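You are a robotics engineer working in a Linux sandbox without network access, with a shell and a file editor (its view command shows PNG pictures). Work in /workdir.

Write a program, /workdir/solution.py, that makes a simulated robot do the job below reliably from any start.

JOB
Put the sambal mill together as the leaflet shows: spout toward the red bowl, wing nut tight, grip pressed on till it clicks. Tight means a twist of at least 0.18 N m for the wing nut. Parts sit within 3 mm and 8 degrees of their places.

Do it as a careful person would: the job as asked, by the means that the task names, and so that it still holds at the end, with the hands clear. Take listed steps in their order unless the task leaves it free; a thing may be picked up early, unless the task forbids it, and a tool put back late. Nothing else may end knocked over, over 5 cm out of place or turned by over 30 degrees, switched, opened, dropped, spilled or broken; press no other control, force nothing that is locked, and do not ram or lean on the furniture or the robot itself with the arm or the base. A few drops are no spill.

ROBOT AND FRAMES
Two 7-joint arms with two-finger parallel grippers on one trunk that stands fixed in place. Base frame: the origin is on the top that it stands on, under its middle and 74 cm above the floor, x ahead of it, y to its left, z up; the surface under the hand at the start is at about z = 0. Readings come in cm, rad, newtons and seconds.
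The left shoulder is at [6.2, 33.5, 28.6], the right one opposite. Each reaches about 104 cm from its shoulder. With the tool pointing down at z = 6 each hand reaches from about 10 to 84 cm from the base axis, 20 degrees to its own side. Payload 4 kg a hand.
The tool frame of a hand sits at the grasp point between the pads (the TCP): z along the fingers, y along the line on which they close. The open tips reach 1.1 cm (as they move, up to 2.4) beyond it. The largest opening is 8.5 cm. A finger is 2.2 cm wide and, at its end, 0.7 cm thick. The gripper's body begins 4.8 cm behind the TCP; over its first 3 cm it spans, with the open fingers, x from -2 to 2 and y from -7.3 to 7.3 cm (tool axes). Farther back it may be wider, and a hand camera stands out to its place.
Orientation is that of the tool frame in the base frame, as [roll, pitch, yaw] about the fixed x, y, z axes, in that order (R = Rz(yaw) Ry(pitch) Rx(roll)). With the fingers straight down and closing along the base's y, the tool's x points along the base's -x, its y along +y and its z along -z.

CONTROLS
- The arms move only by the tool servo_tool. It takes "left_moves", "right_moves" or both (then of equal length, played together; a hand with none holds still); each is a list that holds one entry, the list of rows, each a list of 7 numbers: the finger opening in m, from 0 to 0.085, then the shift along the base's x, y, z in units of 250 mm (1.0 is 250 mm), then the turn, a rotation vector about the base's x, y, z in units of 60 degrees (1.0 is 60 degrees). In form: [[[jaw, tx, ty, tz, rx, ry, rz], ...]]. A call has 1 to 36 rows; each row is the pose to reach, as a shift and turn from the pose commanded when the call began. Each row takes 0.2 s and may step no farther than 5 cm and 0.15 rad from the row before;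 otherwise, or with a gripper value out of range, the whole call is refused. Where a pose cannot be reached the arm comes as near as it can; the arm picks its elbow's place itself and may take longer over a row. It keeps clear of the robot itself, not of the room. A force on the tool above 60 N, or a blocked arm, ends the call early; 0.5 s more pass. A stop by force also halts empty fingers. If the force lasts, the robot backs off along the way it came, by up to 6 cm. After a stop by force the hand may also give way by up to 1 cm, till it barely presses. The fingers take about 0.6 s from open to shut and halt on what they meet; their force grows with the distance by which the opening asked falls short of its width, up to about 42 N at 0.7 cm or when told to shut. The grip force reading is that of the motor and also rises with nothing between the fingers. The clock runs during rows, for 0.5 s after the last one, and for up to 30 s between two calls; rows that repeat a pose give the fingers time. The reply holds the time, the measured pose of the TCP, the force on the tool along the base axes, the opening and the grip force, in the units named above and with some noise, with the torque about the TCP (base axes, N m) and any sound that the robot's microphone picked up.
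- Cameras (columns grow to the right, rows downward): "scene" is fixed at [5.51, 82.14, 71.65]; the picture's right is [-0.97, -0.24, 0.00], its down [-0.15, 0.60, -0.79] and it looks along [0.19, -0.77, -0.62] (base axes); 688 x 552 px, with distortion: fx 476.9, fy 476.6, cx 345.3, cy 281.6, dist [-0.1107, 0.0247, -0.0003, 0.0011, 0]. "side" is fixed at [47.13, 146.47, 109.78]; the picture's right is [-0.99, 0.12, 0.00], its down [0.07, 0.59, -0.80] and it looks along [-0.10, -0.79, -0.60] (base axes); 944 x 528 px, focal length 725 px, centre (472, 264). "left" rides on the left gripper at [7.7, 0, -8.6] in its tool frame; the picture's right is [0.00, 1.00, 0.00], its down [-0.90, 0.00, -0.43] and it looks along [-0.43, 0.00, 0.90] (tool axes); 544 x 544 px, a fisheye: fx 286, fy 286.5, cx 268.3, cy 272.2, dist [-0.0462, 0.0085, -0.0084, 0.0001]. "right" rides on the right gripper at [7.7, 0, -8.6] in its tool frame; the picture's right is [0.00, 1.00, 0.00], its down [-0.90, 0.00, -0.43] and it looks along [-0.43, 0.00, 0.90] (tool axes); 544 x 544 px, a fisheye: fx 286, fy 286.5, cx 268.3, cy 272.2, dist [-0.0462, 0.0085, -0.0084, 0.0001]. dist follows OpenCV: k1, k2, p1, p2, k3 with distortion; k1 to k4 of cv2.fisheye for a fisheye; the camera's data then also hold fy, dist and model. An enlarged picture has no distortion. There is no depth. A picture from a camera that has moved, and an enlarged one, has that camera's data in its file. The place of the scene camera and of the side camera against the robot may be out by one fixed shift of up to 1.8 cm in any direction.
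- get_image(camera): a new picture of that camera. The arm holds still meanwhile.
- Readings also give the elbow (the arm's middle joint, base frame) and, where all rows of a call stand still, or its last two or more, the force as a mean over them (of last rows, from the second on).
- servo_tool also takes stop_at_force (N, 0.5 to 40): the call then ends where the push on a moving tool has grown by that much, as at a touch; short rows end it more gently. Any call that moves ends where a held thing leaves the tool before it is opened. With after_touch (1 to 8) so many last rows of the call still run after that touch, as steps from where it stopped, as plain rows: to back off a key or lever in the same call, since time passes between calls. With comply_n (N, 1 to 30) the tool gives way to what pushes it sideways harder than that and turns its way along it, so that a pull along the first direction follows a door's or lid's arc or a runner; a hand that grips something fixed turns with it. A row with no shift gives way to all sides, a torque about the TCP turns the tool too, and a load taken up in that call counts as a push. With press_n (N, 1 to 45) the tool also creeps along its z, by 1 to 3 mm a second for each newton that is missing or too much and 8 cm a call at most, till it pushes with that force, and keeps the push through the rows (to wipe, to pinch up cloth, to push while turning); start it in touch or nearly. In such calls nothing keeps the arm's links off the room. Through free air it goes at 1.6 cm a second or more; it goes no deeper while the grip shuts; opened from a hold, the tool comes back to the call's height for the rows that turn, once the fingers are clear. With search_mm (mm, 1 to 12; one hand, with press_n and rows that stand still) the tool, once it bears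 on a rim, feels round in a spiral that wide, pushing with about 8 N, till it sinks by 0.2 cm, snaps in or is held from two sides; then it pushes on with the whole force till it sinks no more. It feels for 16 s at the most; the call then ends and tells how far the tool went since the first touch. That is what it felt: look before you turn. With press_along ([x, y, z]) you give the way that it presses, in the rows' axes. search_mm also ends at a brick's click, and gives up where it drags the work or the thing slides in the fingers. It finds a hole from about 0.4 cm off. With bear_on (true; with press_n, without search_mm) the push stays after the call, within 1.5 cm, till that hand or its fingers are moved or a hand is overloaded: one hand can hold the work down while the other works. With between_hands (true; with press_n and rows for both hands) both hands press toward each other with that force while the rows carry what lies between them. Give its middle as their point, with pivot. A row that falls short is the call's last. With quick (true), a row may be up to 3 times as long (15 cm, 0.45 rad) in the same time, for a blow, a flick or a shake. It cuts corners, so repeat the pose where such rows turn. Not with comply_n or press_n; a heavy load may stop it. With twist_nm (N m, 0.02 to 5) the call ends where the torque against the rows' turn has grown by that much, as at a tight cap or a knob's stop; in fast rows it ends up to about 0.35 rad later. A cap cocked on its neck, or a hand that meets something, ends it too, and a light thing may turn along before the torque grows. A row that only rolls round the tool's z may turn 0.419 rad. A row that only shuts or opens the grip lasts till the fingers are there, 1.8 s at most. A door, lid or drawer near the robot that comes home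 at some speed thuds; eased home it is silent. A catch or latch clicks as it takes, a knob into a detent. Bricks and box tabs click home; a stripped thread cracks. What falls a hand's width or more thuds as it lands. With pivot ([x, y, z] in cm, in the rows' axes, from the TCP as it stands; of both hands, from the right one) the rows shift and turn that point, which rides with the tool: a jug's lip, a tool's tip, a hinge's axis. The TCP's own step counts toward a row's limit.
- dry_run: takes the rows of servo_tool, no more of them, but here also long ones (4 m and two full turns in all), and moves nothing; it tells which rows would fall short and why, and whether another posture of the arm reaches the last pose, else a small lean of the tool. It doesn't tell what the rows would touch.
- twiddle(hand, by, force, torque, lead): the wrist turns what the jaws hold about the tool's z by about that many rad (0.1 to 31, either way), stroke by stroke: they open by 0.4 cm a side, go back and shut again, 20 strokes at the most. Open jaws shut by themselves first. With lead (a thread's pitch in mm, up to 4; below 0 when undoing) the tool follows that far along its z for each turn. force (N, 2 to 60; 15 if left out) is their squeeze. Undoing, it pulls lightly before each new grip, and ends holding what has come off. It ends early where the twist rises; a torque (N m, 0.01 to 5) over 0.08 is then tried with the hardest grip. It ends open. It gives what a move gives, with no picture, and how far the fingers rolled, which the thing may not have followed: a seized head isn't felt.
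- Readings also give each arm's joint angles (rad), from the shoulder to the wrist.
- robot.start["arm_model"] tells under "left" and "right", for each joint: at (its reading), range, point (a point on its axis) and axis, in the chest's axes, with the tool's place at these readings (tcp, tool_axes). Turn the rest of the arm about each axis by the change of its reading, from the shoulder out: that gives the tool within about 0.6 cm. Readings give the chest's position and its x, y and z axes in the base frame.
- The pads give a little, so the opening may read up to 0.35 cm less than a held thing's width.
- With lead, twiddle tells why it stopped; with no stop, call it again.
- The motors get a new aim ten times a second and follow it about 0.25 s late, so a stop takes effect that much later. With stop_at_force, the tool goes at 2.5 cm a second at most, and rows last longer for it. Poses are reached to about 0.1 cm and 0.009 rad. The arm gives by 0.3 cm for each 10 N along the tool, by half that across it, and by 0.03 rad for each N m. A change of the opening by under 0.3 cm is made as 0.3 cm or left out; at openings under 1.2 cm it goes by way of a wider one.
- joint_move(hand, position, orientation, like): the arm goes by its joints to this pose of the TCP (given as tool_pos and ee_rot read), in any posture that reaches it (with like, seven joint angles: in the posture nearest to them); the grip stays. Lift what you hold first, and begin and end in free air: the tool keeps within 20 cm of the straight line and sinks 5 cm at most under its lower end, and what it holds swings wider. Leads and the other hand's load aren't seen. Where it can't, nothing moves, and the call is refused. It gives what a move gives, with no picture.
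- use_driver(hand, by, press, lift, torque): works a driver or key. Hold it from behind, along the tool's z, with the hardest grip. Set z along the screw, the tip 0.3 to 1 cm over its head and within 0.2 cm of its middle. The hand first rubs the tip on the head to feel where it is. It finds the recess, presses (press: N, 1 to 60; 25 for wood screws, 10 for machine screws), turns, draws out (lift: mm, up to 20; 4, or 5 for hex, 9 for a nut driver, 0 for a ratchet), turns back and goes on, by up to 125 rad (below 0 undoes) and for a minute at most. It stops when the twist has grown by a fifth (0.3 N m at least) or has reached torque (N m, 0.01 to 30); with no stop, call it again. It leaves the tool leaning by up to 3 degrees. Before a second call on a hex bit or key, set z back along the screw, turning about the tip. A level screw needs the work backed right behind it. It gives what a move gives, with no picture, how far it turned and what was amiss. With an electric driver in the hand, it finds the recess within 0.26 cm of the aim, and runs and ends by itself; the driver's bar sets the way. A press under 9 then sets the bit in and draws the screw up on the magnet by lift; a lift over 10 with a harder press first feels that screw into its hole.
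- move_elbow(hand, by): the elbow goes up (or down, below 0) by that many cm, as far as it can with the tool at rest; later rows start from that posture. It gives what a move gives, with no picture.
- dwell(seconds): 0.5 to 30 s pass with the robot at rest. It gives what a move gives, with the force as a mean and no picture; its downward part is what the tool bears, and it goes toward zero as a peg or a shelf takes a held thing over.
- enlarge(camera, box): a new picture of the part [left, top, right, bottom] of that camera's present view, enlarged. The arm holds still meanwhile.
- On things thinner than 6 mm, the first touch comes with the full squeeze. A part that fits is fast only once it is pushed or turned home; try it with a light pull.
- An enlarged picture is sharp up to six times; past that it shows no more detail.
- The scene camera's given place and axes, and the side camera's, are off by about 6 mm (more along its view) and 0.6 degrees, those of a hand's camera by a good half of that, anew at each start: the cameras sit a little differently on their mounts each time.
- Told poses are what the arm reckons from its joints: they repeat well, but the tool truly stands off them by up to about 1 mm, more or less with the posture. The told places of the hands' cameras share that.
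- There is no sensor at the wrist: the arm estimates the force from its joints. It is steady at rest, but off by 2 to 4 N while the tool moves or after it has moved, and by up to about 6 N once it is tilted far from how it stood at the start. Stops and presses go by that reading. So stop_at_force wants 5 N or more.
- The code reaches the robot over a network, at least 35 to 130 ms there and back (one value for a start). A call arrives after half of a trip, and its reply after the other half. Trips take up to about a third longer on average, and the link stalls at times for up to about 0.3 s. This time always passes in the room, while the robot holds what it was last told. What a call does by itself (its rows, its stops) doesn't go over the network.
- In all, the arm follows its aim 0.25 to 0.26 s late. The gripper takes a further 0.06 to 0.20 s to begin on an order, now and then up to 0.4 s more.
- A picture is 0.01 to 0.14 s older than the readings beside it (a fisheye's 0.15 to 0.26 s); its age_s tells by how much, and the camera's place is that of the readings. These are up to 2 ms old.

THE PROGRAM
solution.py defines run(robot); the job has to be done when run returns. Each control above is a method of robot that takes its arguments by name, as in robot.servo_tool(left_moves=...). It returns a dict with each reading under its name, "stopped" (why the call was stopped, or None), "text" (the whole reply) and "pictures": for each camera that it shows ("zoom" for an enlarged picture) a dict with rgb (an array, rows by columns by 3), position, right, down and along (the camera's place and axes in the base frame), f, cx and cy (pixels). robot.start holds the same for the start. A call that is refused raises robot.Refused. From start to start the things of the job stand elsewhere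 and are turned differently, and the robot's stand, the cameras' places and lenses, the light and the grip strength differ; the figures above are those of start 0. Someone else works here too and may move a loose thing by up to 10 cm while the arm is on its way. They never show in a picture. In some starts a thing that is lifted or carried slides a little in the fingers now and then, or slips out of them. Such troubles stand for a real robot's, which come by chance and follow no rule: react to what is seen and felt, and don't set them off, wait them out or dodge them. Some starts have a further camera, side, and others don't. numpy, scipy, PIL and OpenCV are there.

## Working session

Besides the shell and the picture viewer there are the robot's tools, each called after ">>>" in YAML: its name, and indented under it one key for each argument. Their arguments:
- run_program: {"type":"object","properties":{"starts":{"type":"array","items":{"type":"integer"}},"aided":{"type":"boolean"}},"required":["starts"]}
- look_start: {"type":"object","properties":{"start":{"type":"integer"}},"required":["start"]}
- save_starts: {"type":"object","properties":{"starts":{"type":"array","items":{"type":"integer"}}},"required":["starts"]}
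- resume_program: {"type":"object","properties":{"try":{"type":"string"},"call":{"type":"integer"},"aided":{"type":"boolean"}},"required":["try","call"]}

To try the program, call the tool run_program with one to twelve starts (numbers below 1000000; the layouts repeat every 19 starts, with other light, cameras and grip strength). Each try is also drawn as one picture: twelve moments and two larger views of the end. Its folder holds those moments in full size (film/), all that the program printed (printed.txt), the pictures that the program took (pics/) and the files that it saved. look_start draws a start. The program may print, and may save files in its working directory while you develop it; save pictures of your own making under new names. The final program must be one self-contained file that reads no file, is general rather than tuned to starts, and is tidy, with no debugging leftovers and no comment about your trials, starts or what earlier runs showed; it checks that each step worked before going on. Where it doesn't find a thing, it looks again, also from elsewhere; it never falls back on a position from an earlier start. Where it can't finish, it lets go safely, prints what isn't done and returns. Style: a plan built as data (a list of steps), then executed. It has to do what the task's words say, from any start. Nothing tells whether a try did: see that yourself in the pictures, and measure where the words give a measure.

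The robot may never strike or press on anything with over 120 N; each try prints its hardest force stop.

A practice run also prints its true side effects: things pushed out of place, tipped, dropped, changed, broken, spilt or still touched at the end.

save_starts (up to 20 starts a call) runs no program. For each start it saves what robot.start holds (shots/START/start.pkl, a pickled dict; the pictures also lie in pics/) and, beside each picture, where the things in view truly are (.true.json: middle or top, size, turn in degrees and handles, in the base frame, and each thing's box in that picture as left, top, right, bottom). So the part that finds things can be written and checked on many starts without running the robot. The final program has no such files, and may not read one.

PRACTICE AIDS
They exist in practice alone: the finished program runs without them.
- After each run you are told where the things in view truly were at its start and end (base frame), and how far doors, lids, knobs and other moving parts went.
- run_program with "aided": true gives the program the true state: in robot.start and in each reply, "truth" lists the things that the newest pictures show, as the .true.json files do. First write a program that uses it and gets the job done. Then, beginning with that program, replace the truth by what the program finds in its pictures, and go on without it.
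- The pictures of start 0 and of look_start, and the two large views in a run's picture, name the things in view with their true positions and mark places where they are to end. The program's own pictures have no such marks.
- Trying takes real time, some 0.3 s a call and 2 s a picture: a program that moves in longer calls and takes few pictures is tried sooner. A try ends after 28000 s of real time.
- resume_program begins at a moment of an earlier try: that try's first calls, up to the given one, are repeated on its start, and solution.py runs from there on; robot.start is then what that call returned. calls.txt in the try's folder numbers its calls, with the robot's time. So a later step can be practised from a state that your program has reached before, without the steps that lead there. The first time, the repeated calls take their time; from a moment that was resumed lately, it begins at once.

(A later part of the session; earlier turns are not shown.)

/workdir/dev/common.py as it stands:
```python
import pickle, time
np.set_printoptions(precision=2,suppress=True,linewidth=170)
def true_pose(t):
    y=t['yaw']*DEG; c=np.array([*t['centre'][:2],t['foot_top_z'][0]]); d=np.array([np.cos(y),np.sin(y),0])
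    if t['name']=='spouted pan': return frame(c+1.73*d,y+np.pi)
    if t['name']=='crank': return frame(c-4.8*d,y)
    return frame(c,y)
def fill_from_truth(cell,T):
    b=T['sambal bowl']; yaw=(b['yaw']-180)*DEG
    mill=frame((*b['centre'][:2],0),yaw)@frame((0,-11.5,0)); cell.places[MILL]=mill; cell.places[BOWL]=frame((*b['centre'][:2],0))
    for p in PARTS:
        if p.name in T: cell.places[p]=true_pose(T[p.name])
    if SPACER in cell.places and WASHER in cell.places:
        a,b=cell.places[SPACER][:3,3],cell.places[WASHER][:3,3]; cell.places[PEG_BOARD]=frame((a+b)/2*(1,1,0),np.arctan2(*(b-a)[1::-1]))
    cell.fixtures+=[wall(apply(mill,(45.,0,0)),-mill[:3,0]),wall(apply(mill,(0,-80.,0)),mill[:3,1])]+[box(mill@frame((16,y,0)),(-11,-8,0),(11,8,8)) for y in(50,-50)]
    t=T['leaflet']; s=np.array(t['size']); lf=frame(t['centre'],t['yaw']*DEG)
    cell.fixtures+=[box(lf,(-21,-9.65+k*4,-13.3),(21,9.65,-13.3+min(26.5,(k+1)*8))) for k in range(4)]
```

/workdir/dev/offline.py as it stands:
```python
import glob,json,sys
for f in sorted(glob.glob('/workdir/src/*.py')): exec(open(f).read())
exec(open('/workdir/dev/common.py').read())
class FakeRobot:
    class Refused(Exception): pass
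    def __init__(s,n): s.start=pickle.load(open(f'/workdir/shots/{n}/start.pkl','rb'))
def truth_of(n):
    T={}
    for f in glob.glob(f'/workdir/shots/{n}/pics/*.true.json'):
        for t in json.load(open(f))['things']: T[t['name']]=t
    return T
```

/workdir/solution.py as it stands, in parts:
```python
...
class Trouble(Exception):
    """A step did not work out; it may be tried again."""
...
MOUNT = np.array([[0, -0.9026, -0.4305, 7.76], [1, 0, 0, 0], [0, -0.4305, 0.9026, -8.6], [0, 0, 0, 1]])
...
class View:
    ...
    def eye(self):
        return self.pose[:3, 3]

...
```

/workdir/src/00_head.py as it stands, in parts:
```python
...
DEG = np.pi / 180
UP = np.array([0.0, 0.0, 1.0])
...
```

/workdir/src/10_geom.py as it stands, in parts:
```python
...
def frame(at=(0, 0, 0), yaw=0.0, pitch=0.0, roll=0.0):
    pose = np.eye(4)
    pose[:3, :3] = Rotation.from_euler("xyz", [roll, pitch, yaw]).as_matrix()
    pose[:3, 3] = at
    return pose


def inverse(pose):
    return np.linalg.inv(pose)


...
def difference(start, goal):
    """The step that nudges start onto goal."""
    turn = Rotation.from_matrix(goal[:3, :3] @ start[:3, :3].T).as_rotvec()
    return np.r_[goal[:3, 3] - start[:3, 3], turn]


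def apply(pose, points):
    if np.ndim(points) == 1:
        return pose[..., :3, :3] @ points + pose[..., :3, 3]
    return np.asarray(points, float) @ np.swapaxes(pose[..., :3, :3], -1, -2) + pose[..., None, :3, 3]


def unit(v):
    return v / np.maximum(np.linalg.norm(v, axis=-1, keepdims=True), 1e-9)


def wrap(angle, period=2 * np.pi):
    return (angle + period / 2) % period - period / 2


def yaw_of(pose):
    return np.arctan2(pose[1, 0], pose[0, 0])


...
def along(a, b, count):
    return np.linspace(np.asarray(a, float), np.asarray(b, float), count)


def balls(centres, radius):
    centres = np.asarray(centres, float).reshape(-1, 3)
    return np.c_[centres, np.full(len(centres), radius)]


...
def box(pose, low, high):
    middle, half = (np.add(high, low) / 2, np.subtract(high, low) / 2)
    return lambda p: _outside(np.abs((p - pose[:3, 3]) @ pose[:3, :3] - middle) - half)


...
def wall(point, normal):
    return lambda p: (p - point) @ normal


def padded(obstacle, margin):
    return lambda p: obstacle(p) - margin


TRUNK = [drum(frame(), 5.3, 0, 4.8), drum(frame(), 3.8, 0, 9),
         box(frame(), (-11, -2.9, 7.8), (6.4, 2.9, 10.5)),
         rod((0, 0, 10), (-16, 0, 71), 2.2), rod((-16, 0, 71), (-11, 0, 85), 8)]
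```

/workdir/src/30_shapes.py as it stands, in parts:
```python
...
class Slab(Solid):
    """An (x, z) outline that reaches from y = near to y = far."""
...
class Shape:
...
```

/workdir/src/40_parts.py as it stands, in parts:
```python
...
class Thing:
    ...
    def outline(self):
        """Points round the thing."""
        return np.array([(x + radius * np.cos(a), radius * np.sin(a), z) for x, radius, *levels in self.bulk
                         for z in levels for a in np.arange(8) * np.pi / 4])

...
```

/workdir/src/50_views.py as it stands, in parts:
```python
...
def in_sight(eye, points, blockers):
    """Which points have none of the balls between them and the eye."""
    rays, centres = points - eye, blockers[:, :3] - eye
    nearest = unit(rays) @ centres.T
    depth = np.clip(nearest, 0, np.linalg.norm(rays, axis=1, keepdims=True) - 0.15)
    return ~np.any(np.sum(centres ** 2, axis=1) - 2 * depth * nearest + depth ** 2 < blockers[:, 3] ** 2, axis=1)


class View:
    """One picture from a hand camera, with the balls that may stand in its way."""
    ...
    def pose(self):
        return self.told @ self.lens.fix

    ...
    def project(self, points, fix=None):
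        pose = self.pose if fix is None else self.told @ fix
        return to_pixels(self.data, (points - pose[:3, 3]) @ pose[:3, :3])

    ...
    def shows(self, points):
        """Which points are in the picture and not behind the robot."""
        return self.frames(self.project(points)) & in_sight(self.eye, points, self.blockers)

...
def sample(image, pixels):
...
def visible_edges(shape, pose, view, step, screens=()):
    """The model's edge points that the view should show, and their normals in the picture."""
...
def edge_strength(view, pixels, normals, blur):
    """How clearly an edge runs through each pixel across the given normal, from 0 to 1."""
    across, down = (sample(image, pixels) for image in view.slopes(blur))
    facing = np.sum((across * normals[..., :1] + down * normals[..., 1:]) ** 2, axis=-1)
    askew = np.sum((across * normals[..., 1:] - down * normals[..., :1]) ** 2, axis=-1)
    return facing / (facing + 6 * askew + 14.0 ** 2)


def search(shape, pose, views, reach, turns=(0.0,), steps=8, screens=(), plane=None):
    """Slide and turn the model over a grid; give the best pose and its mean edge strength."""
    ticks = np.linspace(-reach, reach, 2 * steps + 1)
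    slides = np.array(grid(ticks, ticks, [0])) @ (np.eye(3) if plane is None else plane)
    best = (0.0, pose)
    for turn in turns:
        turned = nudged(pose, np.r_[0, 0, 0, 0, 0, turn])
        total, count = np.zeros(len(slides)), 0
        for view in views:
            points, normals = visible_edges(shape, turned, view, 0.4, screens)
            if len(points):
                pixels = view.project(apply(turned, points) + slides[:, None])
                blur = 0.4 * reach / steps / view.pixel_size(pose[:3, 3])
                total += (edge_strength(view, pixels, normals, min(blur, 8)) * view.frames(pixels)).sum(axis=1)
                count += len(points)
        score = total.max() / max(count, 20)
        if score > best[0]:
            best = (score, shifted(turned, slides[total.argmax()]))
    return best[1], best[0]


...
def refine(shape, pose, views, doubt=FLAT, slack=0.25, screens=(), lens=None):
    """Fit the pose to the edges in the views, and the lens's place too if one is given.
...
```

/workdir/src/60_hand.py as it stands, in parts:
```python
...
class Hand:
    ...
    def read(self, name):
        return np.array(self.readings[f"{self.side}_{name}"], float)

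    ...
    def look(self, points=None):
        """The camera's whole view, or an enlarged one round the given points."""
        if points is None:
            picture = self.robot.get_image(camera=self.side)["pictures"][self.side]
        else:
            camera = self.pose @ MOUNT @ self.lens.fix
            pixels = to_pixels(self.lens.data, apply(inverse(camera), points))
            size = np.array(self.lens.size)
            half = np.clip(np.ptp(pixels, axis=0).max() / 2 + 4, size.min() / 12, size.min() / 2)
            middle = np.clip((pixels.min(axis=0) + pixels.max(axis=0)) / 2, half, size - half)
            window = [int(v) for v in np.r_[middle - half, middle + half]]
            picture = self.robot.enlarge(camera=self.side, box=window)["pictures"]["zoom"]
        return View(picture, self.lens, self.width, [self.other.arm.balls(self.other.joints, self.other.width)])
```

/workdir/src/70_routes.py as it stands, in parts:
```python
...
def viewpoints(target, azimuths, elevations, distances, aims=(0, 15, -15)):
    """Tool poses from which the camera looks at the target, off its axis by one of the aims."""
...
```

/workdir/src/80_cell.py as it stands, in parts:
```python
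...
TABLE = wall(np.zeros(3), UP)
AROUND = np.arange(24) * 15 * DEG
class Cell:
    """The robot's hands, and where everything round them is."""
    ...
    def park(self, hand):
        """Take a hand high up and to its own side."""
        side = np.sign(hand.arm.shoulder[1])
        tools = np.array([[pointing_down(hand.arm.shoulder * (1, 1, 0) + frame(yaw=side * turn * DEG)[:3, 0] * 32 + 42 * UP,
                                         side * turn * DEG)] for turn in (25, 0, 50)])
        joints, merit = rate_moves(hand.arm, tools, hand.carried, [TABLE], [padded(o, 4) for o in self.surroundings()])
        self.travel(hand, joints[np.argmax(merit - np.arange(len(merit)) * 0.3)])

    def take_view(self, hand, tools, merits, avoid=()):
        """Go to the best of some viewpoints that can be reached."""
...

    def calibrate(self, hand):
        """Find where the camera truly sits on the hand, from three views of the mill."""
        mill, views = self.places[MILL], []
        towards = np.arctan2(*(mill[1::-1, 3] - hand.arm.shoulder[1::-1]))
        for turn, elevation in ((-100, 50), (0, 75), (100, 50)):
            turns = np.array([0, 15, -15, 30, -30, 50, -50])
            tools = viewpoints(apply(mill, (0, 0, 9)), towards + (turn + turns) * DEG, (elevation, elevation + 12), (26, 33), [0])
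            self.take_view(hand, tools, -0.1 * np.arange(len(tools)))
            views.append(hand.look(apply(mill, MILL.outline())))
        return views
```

View /workdir/pics/s.png

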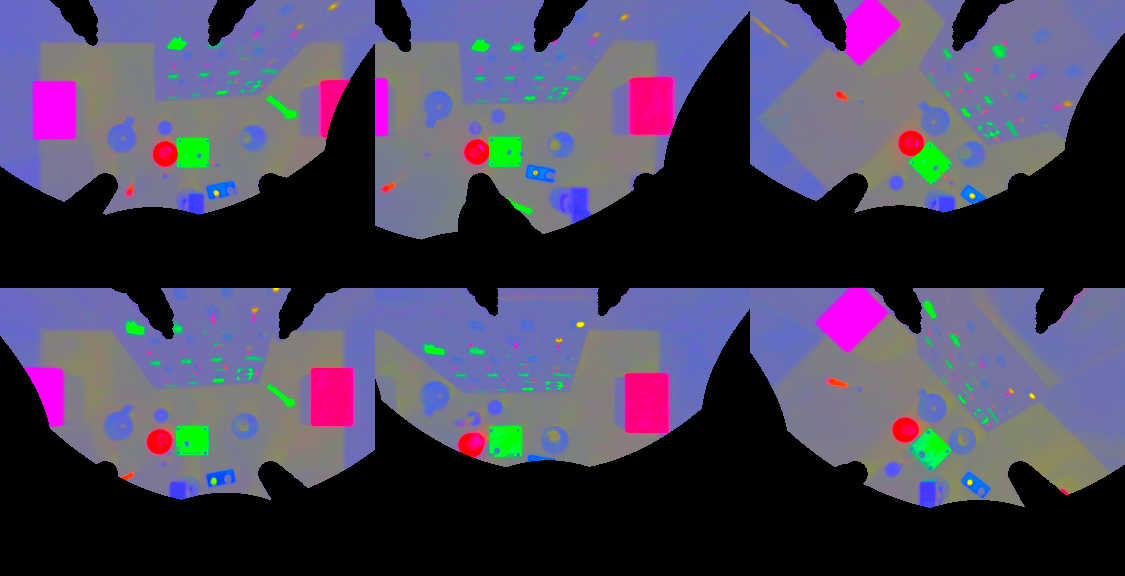

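```bash
cd /workdir; cat > src/75_survey.py <<'E'
# ---------------------------------------------------------------- finding things on the table
# A tint is (log red/green, log blue/green, log green) less that of the table, so shadows hardly matter.

CELL = 0.5
FLOOR_PLAN = np.stack(np.meshgrid(np.arange(-45, 85, CELL), np.arange(-80, 80, CELL), 0.0, indexing="ij"), -1)[:, :, 0]


def tints(view, height):
    """The tint over the floor plan at some height, NaN where the view shows nothing."""
    logs = np.log(cv2.GaussianBlur(view.rgb, (0, 0), 1.2) + 6)
    points = FLOOR_PLAN + height * UP
    found = sample(logs - logs[..., 1:2] * np.float32([1, 0, 1]), view.project(points))[..., [0, 2, 1]]
    found[~view.shows(points.reshape(-1, 3)).reshape(points.shape[:2])] = np.nan
    near = np.linalg.norm(points - (15, 0, 0), axis=-1) < 42
    return found - np.nanmedian(found[near], axis=0)


def is_green(tint):
    return (tint[..., 0] < -0.2) & (tint[..., 1] < 0.12)


def is_red(tint):
    return (tint[..., 0] > 0.5) & (tint[..., 1] < 0.3)


def densest(mask, size):
    """The middle of the square of that size that the mask fills best, and how well it does."""
    filled = cv2.GaussianBlur(cv2.blur(mask.astype(np.float32), (int(size / CELL) | 1,) * 2), (0, 0), 2)
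    return FLOOR_PLAN[np.unravel_index(filled.argmax(), filled.shape)], filled.max()


def find_mill(views):
    """The poses of the mill and of the bowl beside it, or None."""
    plans = np.array([tints(view, 2.0) for view in views])
    seen = np.maximum(np.isfinite(plans[..., 0]).sum(axis=0), 1)
    mill, green = densest(is_green(plans).sum(axis=0) / seen, 12)
    bowl, red = densest(is_red(plans).sum(axis=0) / seen * (np.linalg.norm(FLOOR_PLAN - mill, axis=-1) < 24), 8)
    if min(green, red) < 0.4:
        return None
    guess = frame(mill, np.arctan2(*(bowl - mill)[1::-1]) - np.pi / 2)
    guess = search(MILL.shape, guess, views, 3.0, np.arange(-30, 31, 5) * DEG)[0]
    return refine(MILL.shape, guess, views, slack=0.8).pose, frame(bowl)


E
cat > /tmp/t.py <<'E'
exec(open('/workdir/dev/offline.py').read())
for n in range(19):
    r=FakeRobot(n); c=Cell(r); T=truth_of(n); t=time.time()
    V=[View(r.start['pictures'][h.side],h.lens,8.5,[h.other.arm.balls(h.other.joints,8.5),h.arm.balls(h.joints,8.5)[:16]]) for h in c.hands]
    f=find_mill(V)
    print(n,None if f is None else (f[0][:2,3],round(yaw_of(f[0])/DEG,1),f[1][:2,3]),T.get('sambal bowl',{}).get('centre'),round(time.time()-t,1),[h.pose[:3,3].round() for h in c.hands])
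E
python /tmp/t.py
```

```text
0 (array([28.97,  2.94]), np.float64(0.2), array([29., 15.])) [29.0, 14.5, 2.1] 3.4 [array([35., 14., 42.]), array([ 35., -14.,  44.])]
1 (array([29.32, 12.79]), np.float64(-0.5), array([29. , 24.5])) None 3.4 [array([34., 42., 43.]), array([46., -1., 41.])]
2 (array([29.33,  3.3 ]), np.float64(-0.9), array([29.5, 15.5])) [29.0, 14.5, 2.1] 3.3 [array([33., 19., 46.]), array([ 34., -16.,  44.])]
3 (array([19.18, -1.87]), np.float64(-0.0), array([19., 10.])) [19.0, 9.5, 2.1] 3.3 [array([35., 14., 42.]), array([ 34., -15.,  40.])]
4 (array([29.37, 13.23]), np.float64(0.0), array([29.5, 25. ])) [29.0, 24.5, 2.1] 3.7 [array([32., 33., 44.]), array([46.,  1., 39.])]
5 (array([24.  , -2.06]), np.float64(-0.8), array([24., 10.])) [24.0, 9.5, 2.1] 3.9 [array([37.,  8., 42.]), array([ 32., -20.,  44.])]
6 (array([28.76,  7.81]), np.float64(-0.5), array([29., 20.])) [29.0, 19.5, 2.1] 4.2 [array([32., 19., 42.]), array([37., -8., 37.])]
7 (array([29.31, 22.61]), np.float64(0.3), array([29.5, 34.5])) [29.0, 34.5, 2.1] 4.4 [array([31., 34., 44.]), array([37.,  6., 46.])]
8 (array([28.67,  3.01]), np.float64(-0.0), array([29., 15.])) [29.0, 14.5, 2.1] 4.3 [array([33., 19., 44.]), array([ 36., -10.,  37.])]
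9 (array([19.51, 23.2 ]), np.float64(0.2), array([19., 35.])) None 4.0 [array([28., 36., 48.]), array([46.,  6., 37.])]
10 (array([29.06,  2.66]), np.float64(0.3), array([29., 15.])) [29.0, 14.5, 2.1] 3.8 [array([35., 14., 46.]), array([ 35., -14.,  42.])]
11 (array([23.95, -2.41]), np.float64(0.6), array([24. ,  9.5])) None 4.1 [array([46., -0., 40.]), array([ 32., -33.,  45.])]
12 (array([24.32,  3.09]), np.float64(0.6), array([24., 15.])) [24.0, 14.5, 2.1] 4.4 [array([36., 11., 41.]), array([ 34., -17.,  45.])]
13 (array([29.03,  3.97]), np.float64(-0.3), array([29., 16.])) [29.0, 14.5, 2.1] 4.3 [array([36.,  9., 39.]), array([ 32., -20.,  42.])]
14 (array([15.21,  3.11]), np.float64(-45.2), array([23. , 11.5])) [23.7, 11.0, 2.1] 3.3 [array([34., 15., 40.]), array([ 34., -16.,  44.])]
15 (array([23.94, -2.07]), np.float64(-1.8), array([24. , 10.5])) [24.0, 9.5, 2.1] 3.9 [array([46.,  3., 37.]), array([ 27., -26.,  48.])]
16 (array([19.37, -6.95]), np.float64(-0.1), array([19.,  5.])) [19.0, 4.5, 2.1] 3.4 [array([46.,  2., 37.]), array([ 38., -50.,  41.])]
17 (array([24.2 , -1.99]), np.float64(0.0), array([24., 10.])) [24.0, 9.5, 2.1] 3.4 [array([37.,  8., 37.]), array([ 30., -22.,  43.])]
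18 (array([29.19, 23.43]), np.float64(0.5), array([29. , 35.5])) [29.0, 34.5, 2.1] 3.5 [array([30., 45., 43.]), array([46.,  4., 37.])]
```

```bash
cd /workdir; cat > /tmp/t.py <<'E'
exec(open('/workdir/dev/offline.py').read())
from PIL import Image
D=[]
for n in range(19):
    r=FakeRobot(n); c=Cell(r); T=truth_of(n)
    if 'leaflet' not in T: continue
    t=T['leaflet']; pose=frame((*t['centre'][:2],0),t['yaw']*DEG)
    for h in c.hands: D.append((n,pose,View(r.start['pictures'][h.side],h.lens,8.5,[h.other.arm.balls(h.other.joints,8.5),h.arm.balls(h.joints,8.5)[:16]])))
def line_score(a,b):
    tot=[]
    for n,pose,v in D:
        P=apply(pose,along(a,b,30)); px=v.project(P); tg=unit(np.gradient(px,axis=0)); ok=v.shows(P)
        if ok.any(): tot.extend(edge_strength(v,px,tg[:,::-1]*(1,-1),1.5)[ok])
    return np.mean(tot)
print([ (y,round(line_score((-20,y,0.1),(20,y,0.1)),2)) for y in np.arange(-11,-6,.5)])
print([ (y,round(line_score((-20,y,26.4),(20,y,26.4)),2)) for y in np.arange(1,10,.5)])
E
python /tmp/t.py | sed 's/np.float64//g; s/np.float32//g'
```

```text
[((-11.0), (0.48)), ((-10.5), (0.46)), ((-10.0), (0.57)), ((-9.5), (0.77)), ((-9.0), (0.6)), ((-8.5), (0.49)), ((-8.0), (0.42)), ((-7.5), (0.29)), ((-7.0), (0.19)), ((-6.5), (0.17))]
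[((1.0), (0.3)), ((1.5), (0.3)), ((2.0), (0.24)), ((2.5), (0.17)), ((3.0), (0.13)), ((3.5), (0.1)), ((4.0), (0.14)), ((4.5), (0.32)), ((5.0), (0.62)), ((5.5), (0.71)), ((6.0), (0.51)), ((6.5), (0.31)), ((7.0), (0.21)), ((7.5), (0.17)), ((8.0), (0.19)), ((8.5), (0.2)), ((9.0), (0.21)), ((9.5), (0.22))]
```

```bash
cd /workdir; python - <<'E'
s=open('/workdir/src/50_views.py').read()
s=s.replace('''            points, normals = visible_edges(shape, turned, view, 0.4, screens)
            if len(points):
''','''            points, normals = visible_edges(shape, turned, view, max(0.25, reach / steps), screens)
            if len(points):
                points, normals = (column[::1 + len(column) // 160] for column in (points, normals))
''')
open('/workdir/src/50_views.py','w').write(s)
s=open('/workdir/src/40_parts.py').read()
s=s.rstrip()+'''

LEAFLET = Thing("leaflet", Shape([Slab([(0, 0.1), (14.9, 26.4), (14.95, 26.4)], -21, 21)]), [], 2 * np.pi)


'''
open('/workdir/src/40_parts.py','w').write(s)
s=open('/workdir/src/75_survey.py').read()
s+='''def find_leaflet(views, mill):
    """The leaflet stands somewhere behind the mill and faces it."""
    found = [search(LEAFLET.shape, mill @ frame((20, y, 0)), views, 8, np.arange(-24, 25, 3) * DEG, 10)
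             for y in (-16, 0, 16)]
    return refine(LEAFLET.shape, max(found, key=lambda one: one[1])[0], views, slack=1.2)


'''
open('/workdir/src/75_survey.py','w').write(s)
E
cat > /tmp/t.py <<'E'
exec(open('/workdir/dev/offline.py').read())
for n in range(19):
    r=FakeRobot(n); c=Cell(r); T=truth_of(n)
    V=[View(r.start['pictures'][h.side],h.lens,8.5,[h.other.arm.balls(h.other.joints,8.5),h.arm.balls(h.joints,8.5)[:16]]) for h in c.hands]
    m,b=find_mill(V); t=time.time(); f=find_leaflet(V,m)
    e=None
    if 'leaflet' in T:
        tt=T['leaflet']; p=frame((*tt['centre'][:2],0),(tt['yaw']+90)*DEG)@frame((-9.5,0,0)); e=difference(p,f.pose)[[0,1,5]]*(1,1,1/DEG)
    print(n,(inverse(m)@f.pose)[:2,3],round(wrap(yaw_of(f.pose)-yaw_of(m))/DEG),round(f.support,2),e,round(time.time()-t,1))
E
python /tmp/t.py
```

```text
0 [21.17  2.05] -7 0.91 [-0.13  0.2   0.13] 1.5
1 [22.9   1.98] 3 0.82 [ 0.12 -0.04 -0.72] 1.8
2 [22.24 -1.84] -1 0.92 None 1.5
3 [21.84 -5.97] 4 0.94 [-0.19  0.06  0.61] 1.5
4 [21.96  3.81] 0 0.93 [ 0.24  0.35 -0.47] 1.5
5 [ 21.69 -10.94] -3 0.94 [-0.1   0.03  0.26] 1.9
6 [22.62  2.33] 1 0.76 [-0.   -0.19 -0.55] 1.8
7 [20.2  -8.48] 12 0.94 [ 0.35 -0.38  0.48] 1.6
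8 [13.5   9.83] 16 0.76 [-0.14  0.09  0.75] 1.5
9 [19.24 -4.33] 0 0.87 [0.06 0.35 0.69] 2.0
10 [20.49 -7.85] 2 0.84 [-0.01 -0.44  0.71] 1.8
11 [21.37 -1.65] -1 0.94 [-0.26 -0.24 -0.12] 1.5
12 [20.77 -1.76] 1 0.85 [0.11 0.02 0.72] 1.6
13 [22.11  0.56] 2 0.74 [-0.06  0.01  0.37] 1.4
14 [22.51  9.71] -3 0.88 [-0.18  0.03 -0.25] 1.7
15 [20.1  12.92] -1 0.82 [0.03 0.11 0.36] 1.9
16 [18.51 -6.45] -13 0.82 [ 0.03  0.05 -0.25] 2.2
17 [22.68  7.89] 0 0.8 [-0.22 -0.29  0.51] 1.4
18 [22.11  0.62] 5 0.86 [0.26 0.2  1.36] 1.7
```

```bash
cd /workdir; python - <<'E'
s=open('/workdir/src/75_survey.py').read()
s+='''def find_tubs(views, bowl):
    """Obstacles for the tubs, known by their large red or purple lids."""
    plans = np.array([tints(view, TUB_HEIGHT) for view in views])
    lids = (plans[..., 0] > 0.3).sum(axis=0) > 0.6 * np.isfinite(plans[..., 0]).sum(axis=0)
    labels, count = ndimage.label(lids & (np.linalg.norm(FLOOR_PLAN - bowl[:3, 3], axis=-1) > 8))
    patches = [FLOOR_PLAN[labels == k + 1][:, :2].astype(np.float32) for k in range(count)]
    return [box(frame((*middle, 0), turn * DEG), (-long / 2 - 0.7, -wide / 2 - 0.7, 0), (long / 2 + 0.7, wide / 2 + 0.7, TUB_HEIGHT))
            for middle, (long, wide), turn in (cv2.minAreaRect(patch) for patch in patches if len(patch) * CELL ** 2 > 60)]


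def room_round(mill, leaflet):
    """The walls behind and beside the table that the mill is bolted to, and the leaflet's stand."""
    sheet = leaflet @ frame(pitch=29.5 * DEG)
    return [wall(apply(mill, (TABLE_TOP[1][0], 0, 0)), -mill[:3, 0]), wall(apply(mill, (0, -79, 0)), mill[:3, 1]),
            box(sheet, (-0.3, -21.5, -2), (4, 21.5, 31)), box(leaflet, (10, -21.5, 0), (20, 21.5, 18))]


'''
s=s.replace('''CELL = 0.5
''','''CELL = 0.5
TABLE_TOP = ((-37, -62), (45, 62))     # its corners in the mill's frame
TUB_HEIGHT = 8.0
''')
open('/workdir/src/75_survey.py','w').write(s)

s=open('/workdir/src/60_hand.py').read()
s=s.replace('''        return View(picture, self.lens, self.width, [self.other.arm.balls(self.other.joints, self.other.width)])
''','''        return self.view(picture)

    def view(self, picture):
        return View(picture, self.lens, self.width, [self.blockers])

    @property
    def blockers(self):
        """The parts of the robot, other than this gripper, that may stand before its camera."""
        return np.vstack([self.other.arm.balls(self.other.joints, self.other.width),
                          self.arm.balls(self.joints, self.width)[:16], TRUNK_BALLS])
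''')
open('/workdir/src/60_hand.py','w').write(s)
s=open('/workdir/src/10_geom.py').read()
s=s.rstrip()+'''
TRUNK_BALLS = np.vstack([balls([(0, 0, 1), (0, 0, 3.5)], 5.4), balls(along((-9, 0, 9), (4.5, 0, 9), 5), 3.4),
                         balls(along((0, 0, 10), (-16, 0, 71), 18), 2.6)])


'''
open('/workdir/src/10_geom.py','w').write(s)

s=open('/workdir/src/80_cell.py').read()
s=s[:s.index("    def calibrate(self")]
s+='''    def calibrate(self, hand):
        """Find where the camera truly sits on the hand, from three views of the mill; give the whole views."""
        mill, close, wide = self.places[MILL], [], []
        towards = np.arctan2(*(mill[1::-1, 3] - hand.arm.shoulder[1::-1]))
        for turn, elevation in ((-100, 50), (0, 75), (100, 50)):
            turns = np.array([0, 15, -15, 30, -30, 50, -50])
            tools = viewpoints(apply(mill, (0, 0, 9)), towards + (turn + turns) * DEG,
                               (elevation, elevation + 12), (27, 34), [0])
            self.take_view(hand, tools, -0.1 * np.arange(len(tools)))
            close.append(hand.look(apply(mill, MILL.outline())))
            wide.append(hand.look())
        for slack in (1.2, 0.3):
            fit = refine(MILL.shape, mill, close, slack=slack, lens=hand.lens)
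            mill = fit.pose
        if fit.support < 0.55:
            raise Trouble("the mill base does not look as it should")
        self.places[MILL] = mill
        return wide

    def explore(self, wanted):
        """Look from a new place at as many of the wanted floor points as may be."""
        spots = wanted[::1 + len(wanted) // 300]
        crowd = np.sum(np.linalg.norm(spots[:, None] - spots, axis=-1) < 15, axis=1)
        target = spots[np.linalg.norm(spots - spots[crowd.argmax()], axis=1) < 15].mean(axis=0)
        tools = viewpoints(target, AROUND[::2], (85, 65), (42, 52), [0])
        for hand in sorted(self.hands, key=lambda hand: np.linalg.norm(hand.arm.shoulder - target)):
            self.park(hand.other)
            fixed = np.vstack([hand.blockers[:-len(TRUNK_BALLS) - 9], TRUNK_BALLS])
            merits = []
            for camera in tools @ MOUNT:
                rays = unit(spots - camera[:3, 3]) @ camera[:3, :3]
                merits.append(np.sum((rays[:, 2] > 0.75) & (rays[:, 1] < 0.1) & in_sight(camera[:3, 3], spots, fixed)))
            try:
                self.take_view(hand, tools, 5 * np.array(merits) / max(max(merits), 1))
            except Trouble:
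                continue
            return hand.look()
        return None


'''
open('/workdir/src/80_cell.py','w').write(s)
E
cat > dev/r_survey.py <<'E'
class Spy:
    def __init__(s,r): s._r=r; s.T={t['name']:t for t in r.start.get('truth',[])}; s.start=r.start; s.Refused=r.Refused
    def __getattr__(s,n):
        f=getattr(s._r,n)
        def g(**k):
            x=f(**k)
            for t in x.get('truth') or []: s.T[t['name']]=t
            return x
        return g
def run(robot):
    robot=Spy(robot); c=Cell(robot); t0=time.process_time()
    views=[h.view(robot.start['pictures'][h.side]) for h in c.hands]
    c.places[MILL],c.places[BOWL]=find_mill(views); lf=find_leaflet(views,c.places[MILL])
    c.fixtures+=room_round(c.places[MILL],lf.pose)+[padded(TABLE,9)]
    try:
        for h in c.hands:
            c.park(h.other); w=c.calibrate(h); views+=w
            d=difference(np.eye(4),h.lens.fix); print(h.side,d[:3],d[3:]/DEG,c.places[MILL][:2,3],round(yaw_of(c.places[MILL])/DEG,2),h.readings['clock'])
        P=FLOOR_PLAN.reshape(-1,3); q=apply(inverse(c.places[MILL]),P)[:,:2]
        P=P[np.all((q>np.array(TABLE_TOP[0])+2)&(q<(22,58)) &(q>(-99,-58)),axis=1)][::3]
        P=P[np.min([o(P) for o in TRUNK+[h.arm.column for h in c.hands]],axis=0)>2]
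        def good(v): return v.shows(P)&(np.linalg.norm(P-v.eye,axis=1)<v.eye[2]*1.6)
        cover=sum(good(v)*1 for v in views)
        for k in range(3):
            print('uncovered',(cover<1).mean().round(3),(cover<2).mean().round(3))
            if (cover<2).sum()<10: break
            v=c.explore(P[cover<2])
            if v is None: print('no view'); break
            views.append(v); cover+=good(v)
    except Trouble as e: print('TROUBLE',e)
    print('clock',c.hands[0].readings['clock'],'cpu',round(time.process_time()-t0))
    pickle.dump(dict(views=[(v.data,v.lens is c.hands[1].lens,v.blockers) for v in views],fix=[h.lens.fix for h in c.hands],mill=c.places[MILL],leaflet=lf.pose,truth=robot.T),open('set.pkl','wb'))
E
cat src/*.py dev/common.py dev/r_survey.py > solution.py; python -c "import ast;ast.parse(open('/workdir/solution.py').read())"
```

```text
(no output)
```

>>> run_program:
  starts: [0,9]
  aided: true

```text
start 0: the program ran to its end; ended at 87 s after 38 calls; force stops 0; side effects: none; picture: runs/007_start0/film.png
truly, at the start (base frame, cm): spouted pan middle [28.0, 28.4, 1.2], turned -167.0 degrees; lower burr middle [42.3, 17.4, 1.5], turned 106.0 degrees; brass spacer middle [18.4, -2.9, 1.9], turned -57.0 degrees; upper burr middle [34.2, -18.8, 4.7], turned 162.0 degrees; hopper middle [21.0, -29.3, 2.9], turned -156.0 degrees; crank middle [41.8, -24.9, 1.5], turned 89.0 degrees; nylon washer middle [21.5, -7.6, 2.1], turned -57.0 degrees; wing nut middle [17.8, 45.2, 1.0], turned -128.0 degrees; crank grip middle [16.9, 13.8, 2.9], turned 19.0 degrees; sambal bowl middle [29.0, 14.5, 2.1], turned 180.0 degrees; leaflet middle [59.7, 3.7, 13.3], turned -97.0 degrees
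truly, at the end (base frame, cm): spouted pan middle [28.0, 28.4, 1.2], turned -167.0 degrees; lower burr middle [42.3, 17.4, 1.5], turned 106.0 degrees; brass spacer middle [18.4, -2.9, 1.9], turned -57.0 degrees; upper burr middle [34.2, -18.8, 4.7], turned 162.0 degrees; hopper middle [21.0, -29.3, 2.9], turned -156.0 degrees; crank middle [41.8, -24.9, 1.5], turned 89.0 degrees; nylon washer middle [21.5, -7.6, 2.1], turned -57.0 degrees; wing nut middle [17.8, 45.2, 1.0], turned -128.0 degrees; crank grip middle [16.9, 13.8, 2.9], turned 19.0 degrees; sealed chilli tub middle [45.0, -47.0, 4.0], turned -90.0 degrees
left [-0.37  0.13  0.16] [0.24 0.22 0.18] [28.94  2.92] -0.04 29.5
right [-0.08 -0.02 -0.5 ] [ 0.05 -0.08  0.33] [28.91  2.95] 0.06 52.3
uncovered 0.063 0.238
uncovered 0.027 0.142
uncovered 0.0 0.065
clock 87.4 cpu 10

start 9: the program ran to its end; ended at 101 s after 40 calls; force stops 0; side effects: none; picture: runs/007_start9/film.png
truly, at the start (base frame, cm): spouted pan middle [35.6, 50.3, 1.2], turned -26.0 degrees; lower burr middle [32.8, 26.1, 1.5], turned 16.0 degrees; brass spacer middle [10.6, 11.4, 1.9], turned -100.0 degrees; upper burr middle [28.5, 35.0, 4.7], turned 172.0 degrees; hopper middle [21.7, 3.6, 2.9], turned -62.0 degrees; crank middle [-3.3, 17.8, 1.5], turned -112.0 degrees; nylon washer middle [9.6, 5.9, 2.1], turned -100.0 degrees; wing nut middle [17.9, 54.1, 1.0], turned 105.0 degrees; crank grip middle [5.5, 68.5, 2.9], turned 19.0 degrees; leaflet middle [48.2, 18.6, 13.3], turned -90.0 degrees
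truly, at the end (base frame, cm): spouted pan middle [35.6, 50.3, 1.2], turned -26.0 degrees; lower burr middle [32.8, 26.1, 1.5], turned 16.0 degrees; brass spacer middle [10.6, 11.4, 1.9], turned -100.0 degrees; upper burr middle [28.5, 35.0, 4.7], turned 172.0 degrees; hopper middle [21.7, 3.6, 2.9], turned -62.0 degrees; crank middle [-3.3, 17.8, 1.5], turned -112.0 degrees; nylon washer middle [9.6, 5.9, 2.1], turned -100.0 degrees; wing nut middle [17.9, 54.1, 1.0], turned 105.0 degrees; crank grip middle [5.5, 68.5, 2.9], turned 19.0 degrees; sambal bowl middle [19.0, 34.5, 2.1], turned 180.0 degrees
left [-0.26 -0.05 -0.44] [ 0.13  0.05 -0.15] [19.09 22.99] 0.31 33.1
right [-0.16  0.09  0.06] [-0.13  0.36 -0.09] [19.02 22.99] 0.17 59.8
uncovered 0.068 0.215
uncovered 0.056 0.101
uncovered 0.001 0.072
clock 101.0 cpu 15
```

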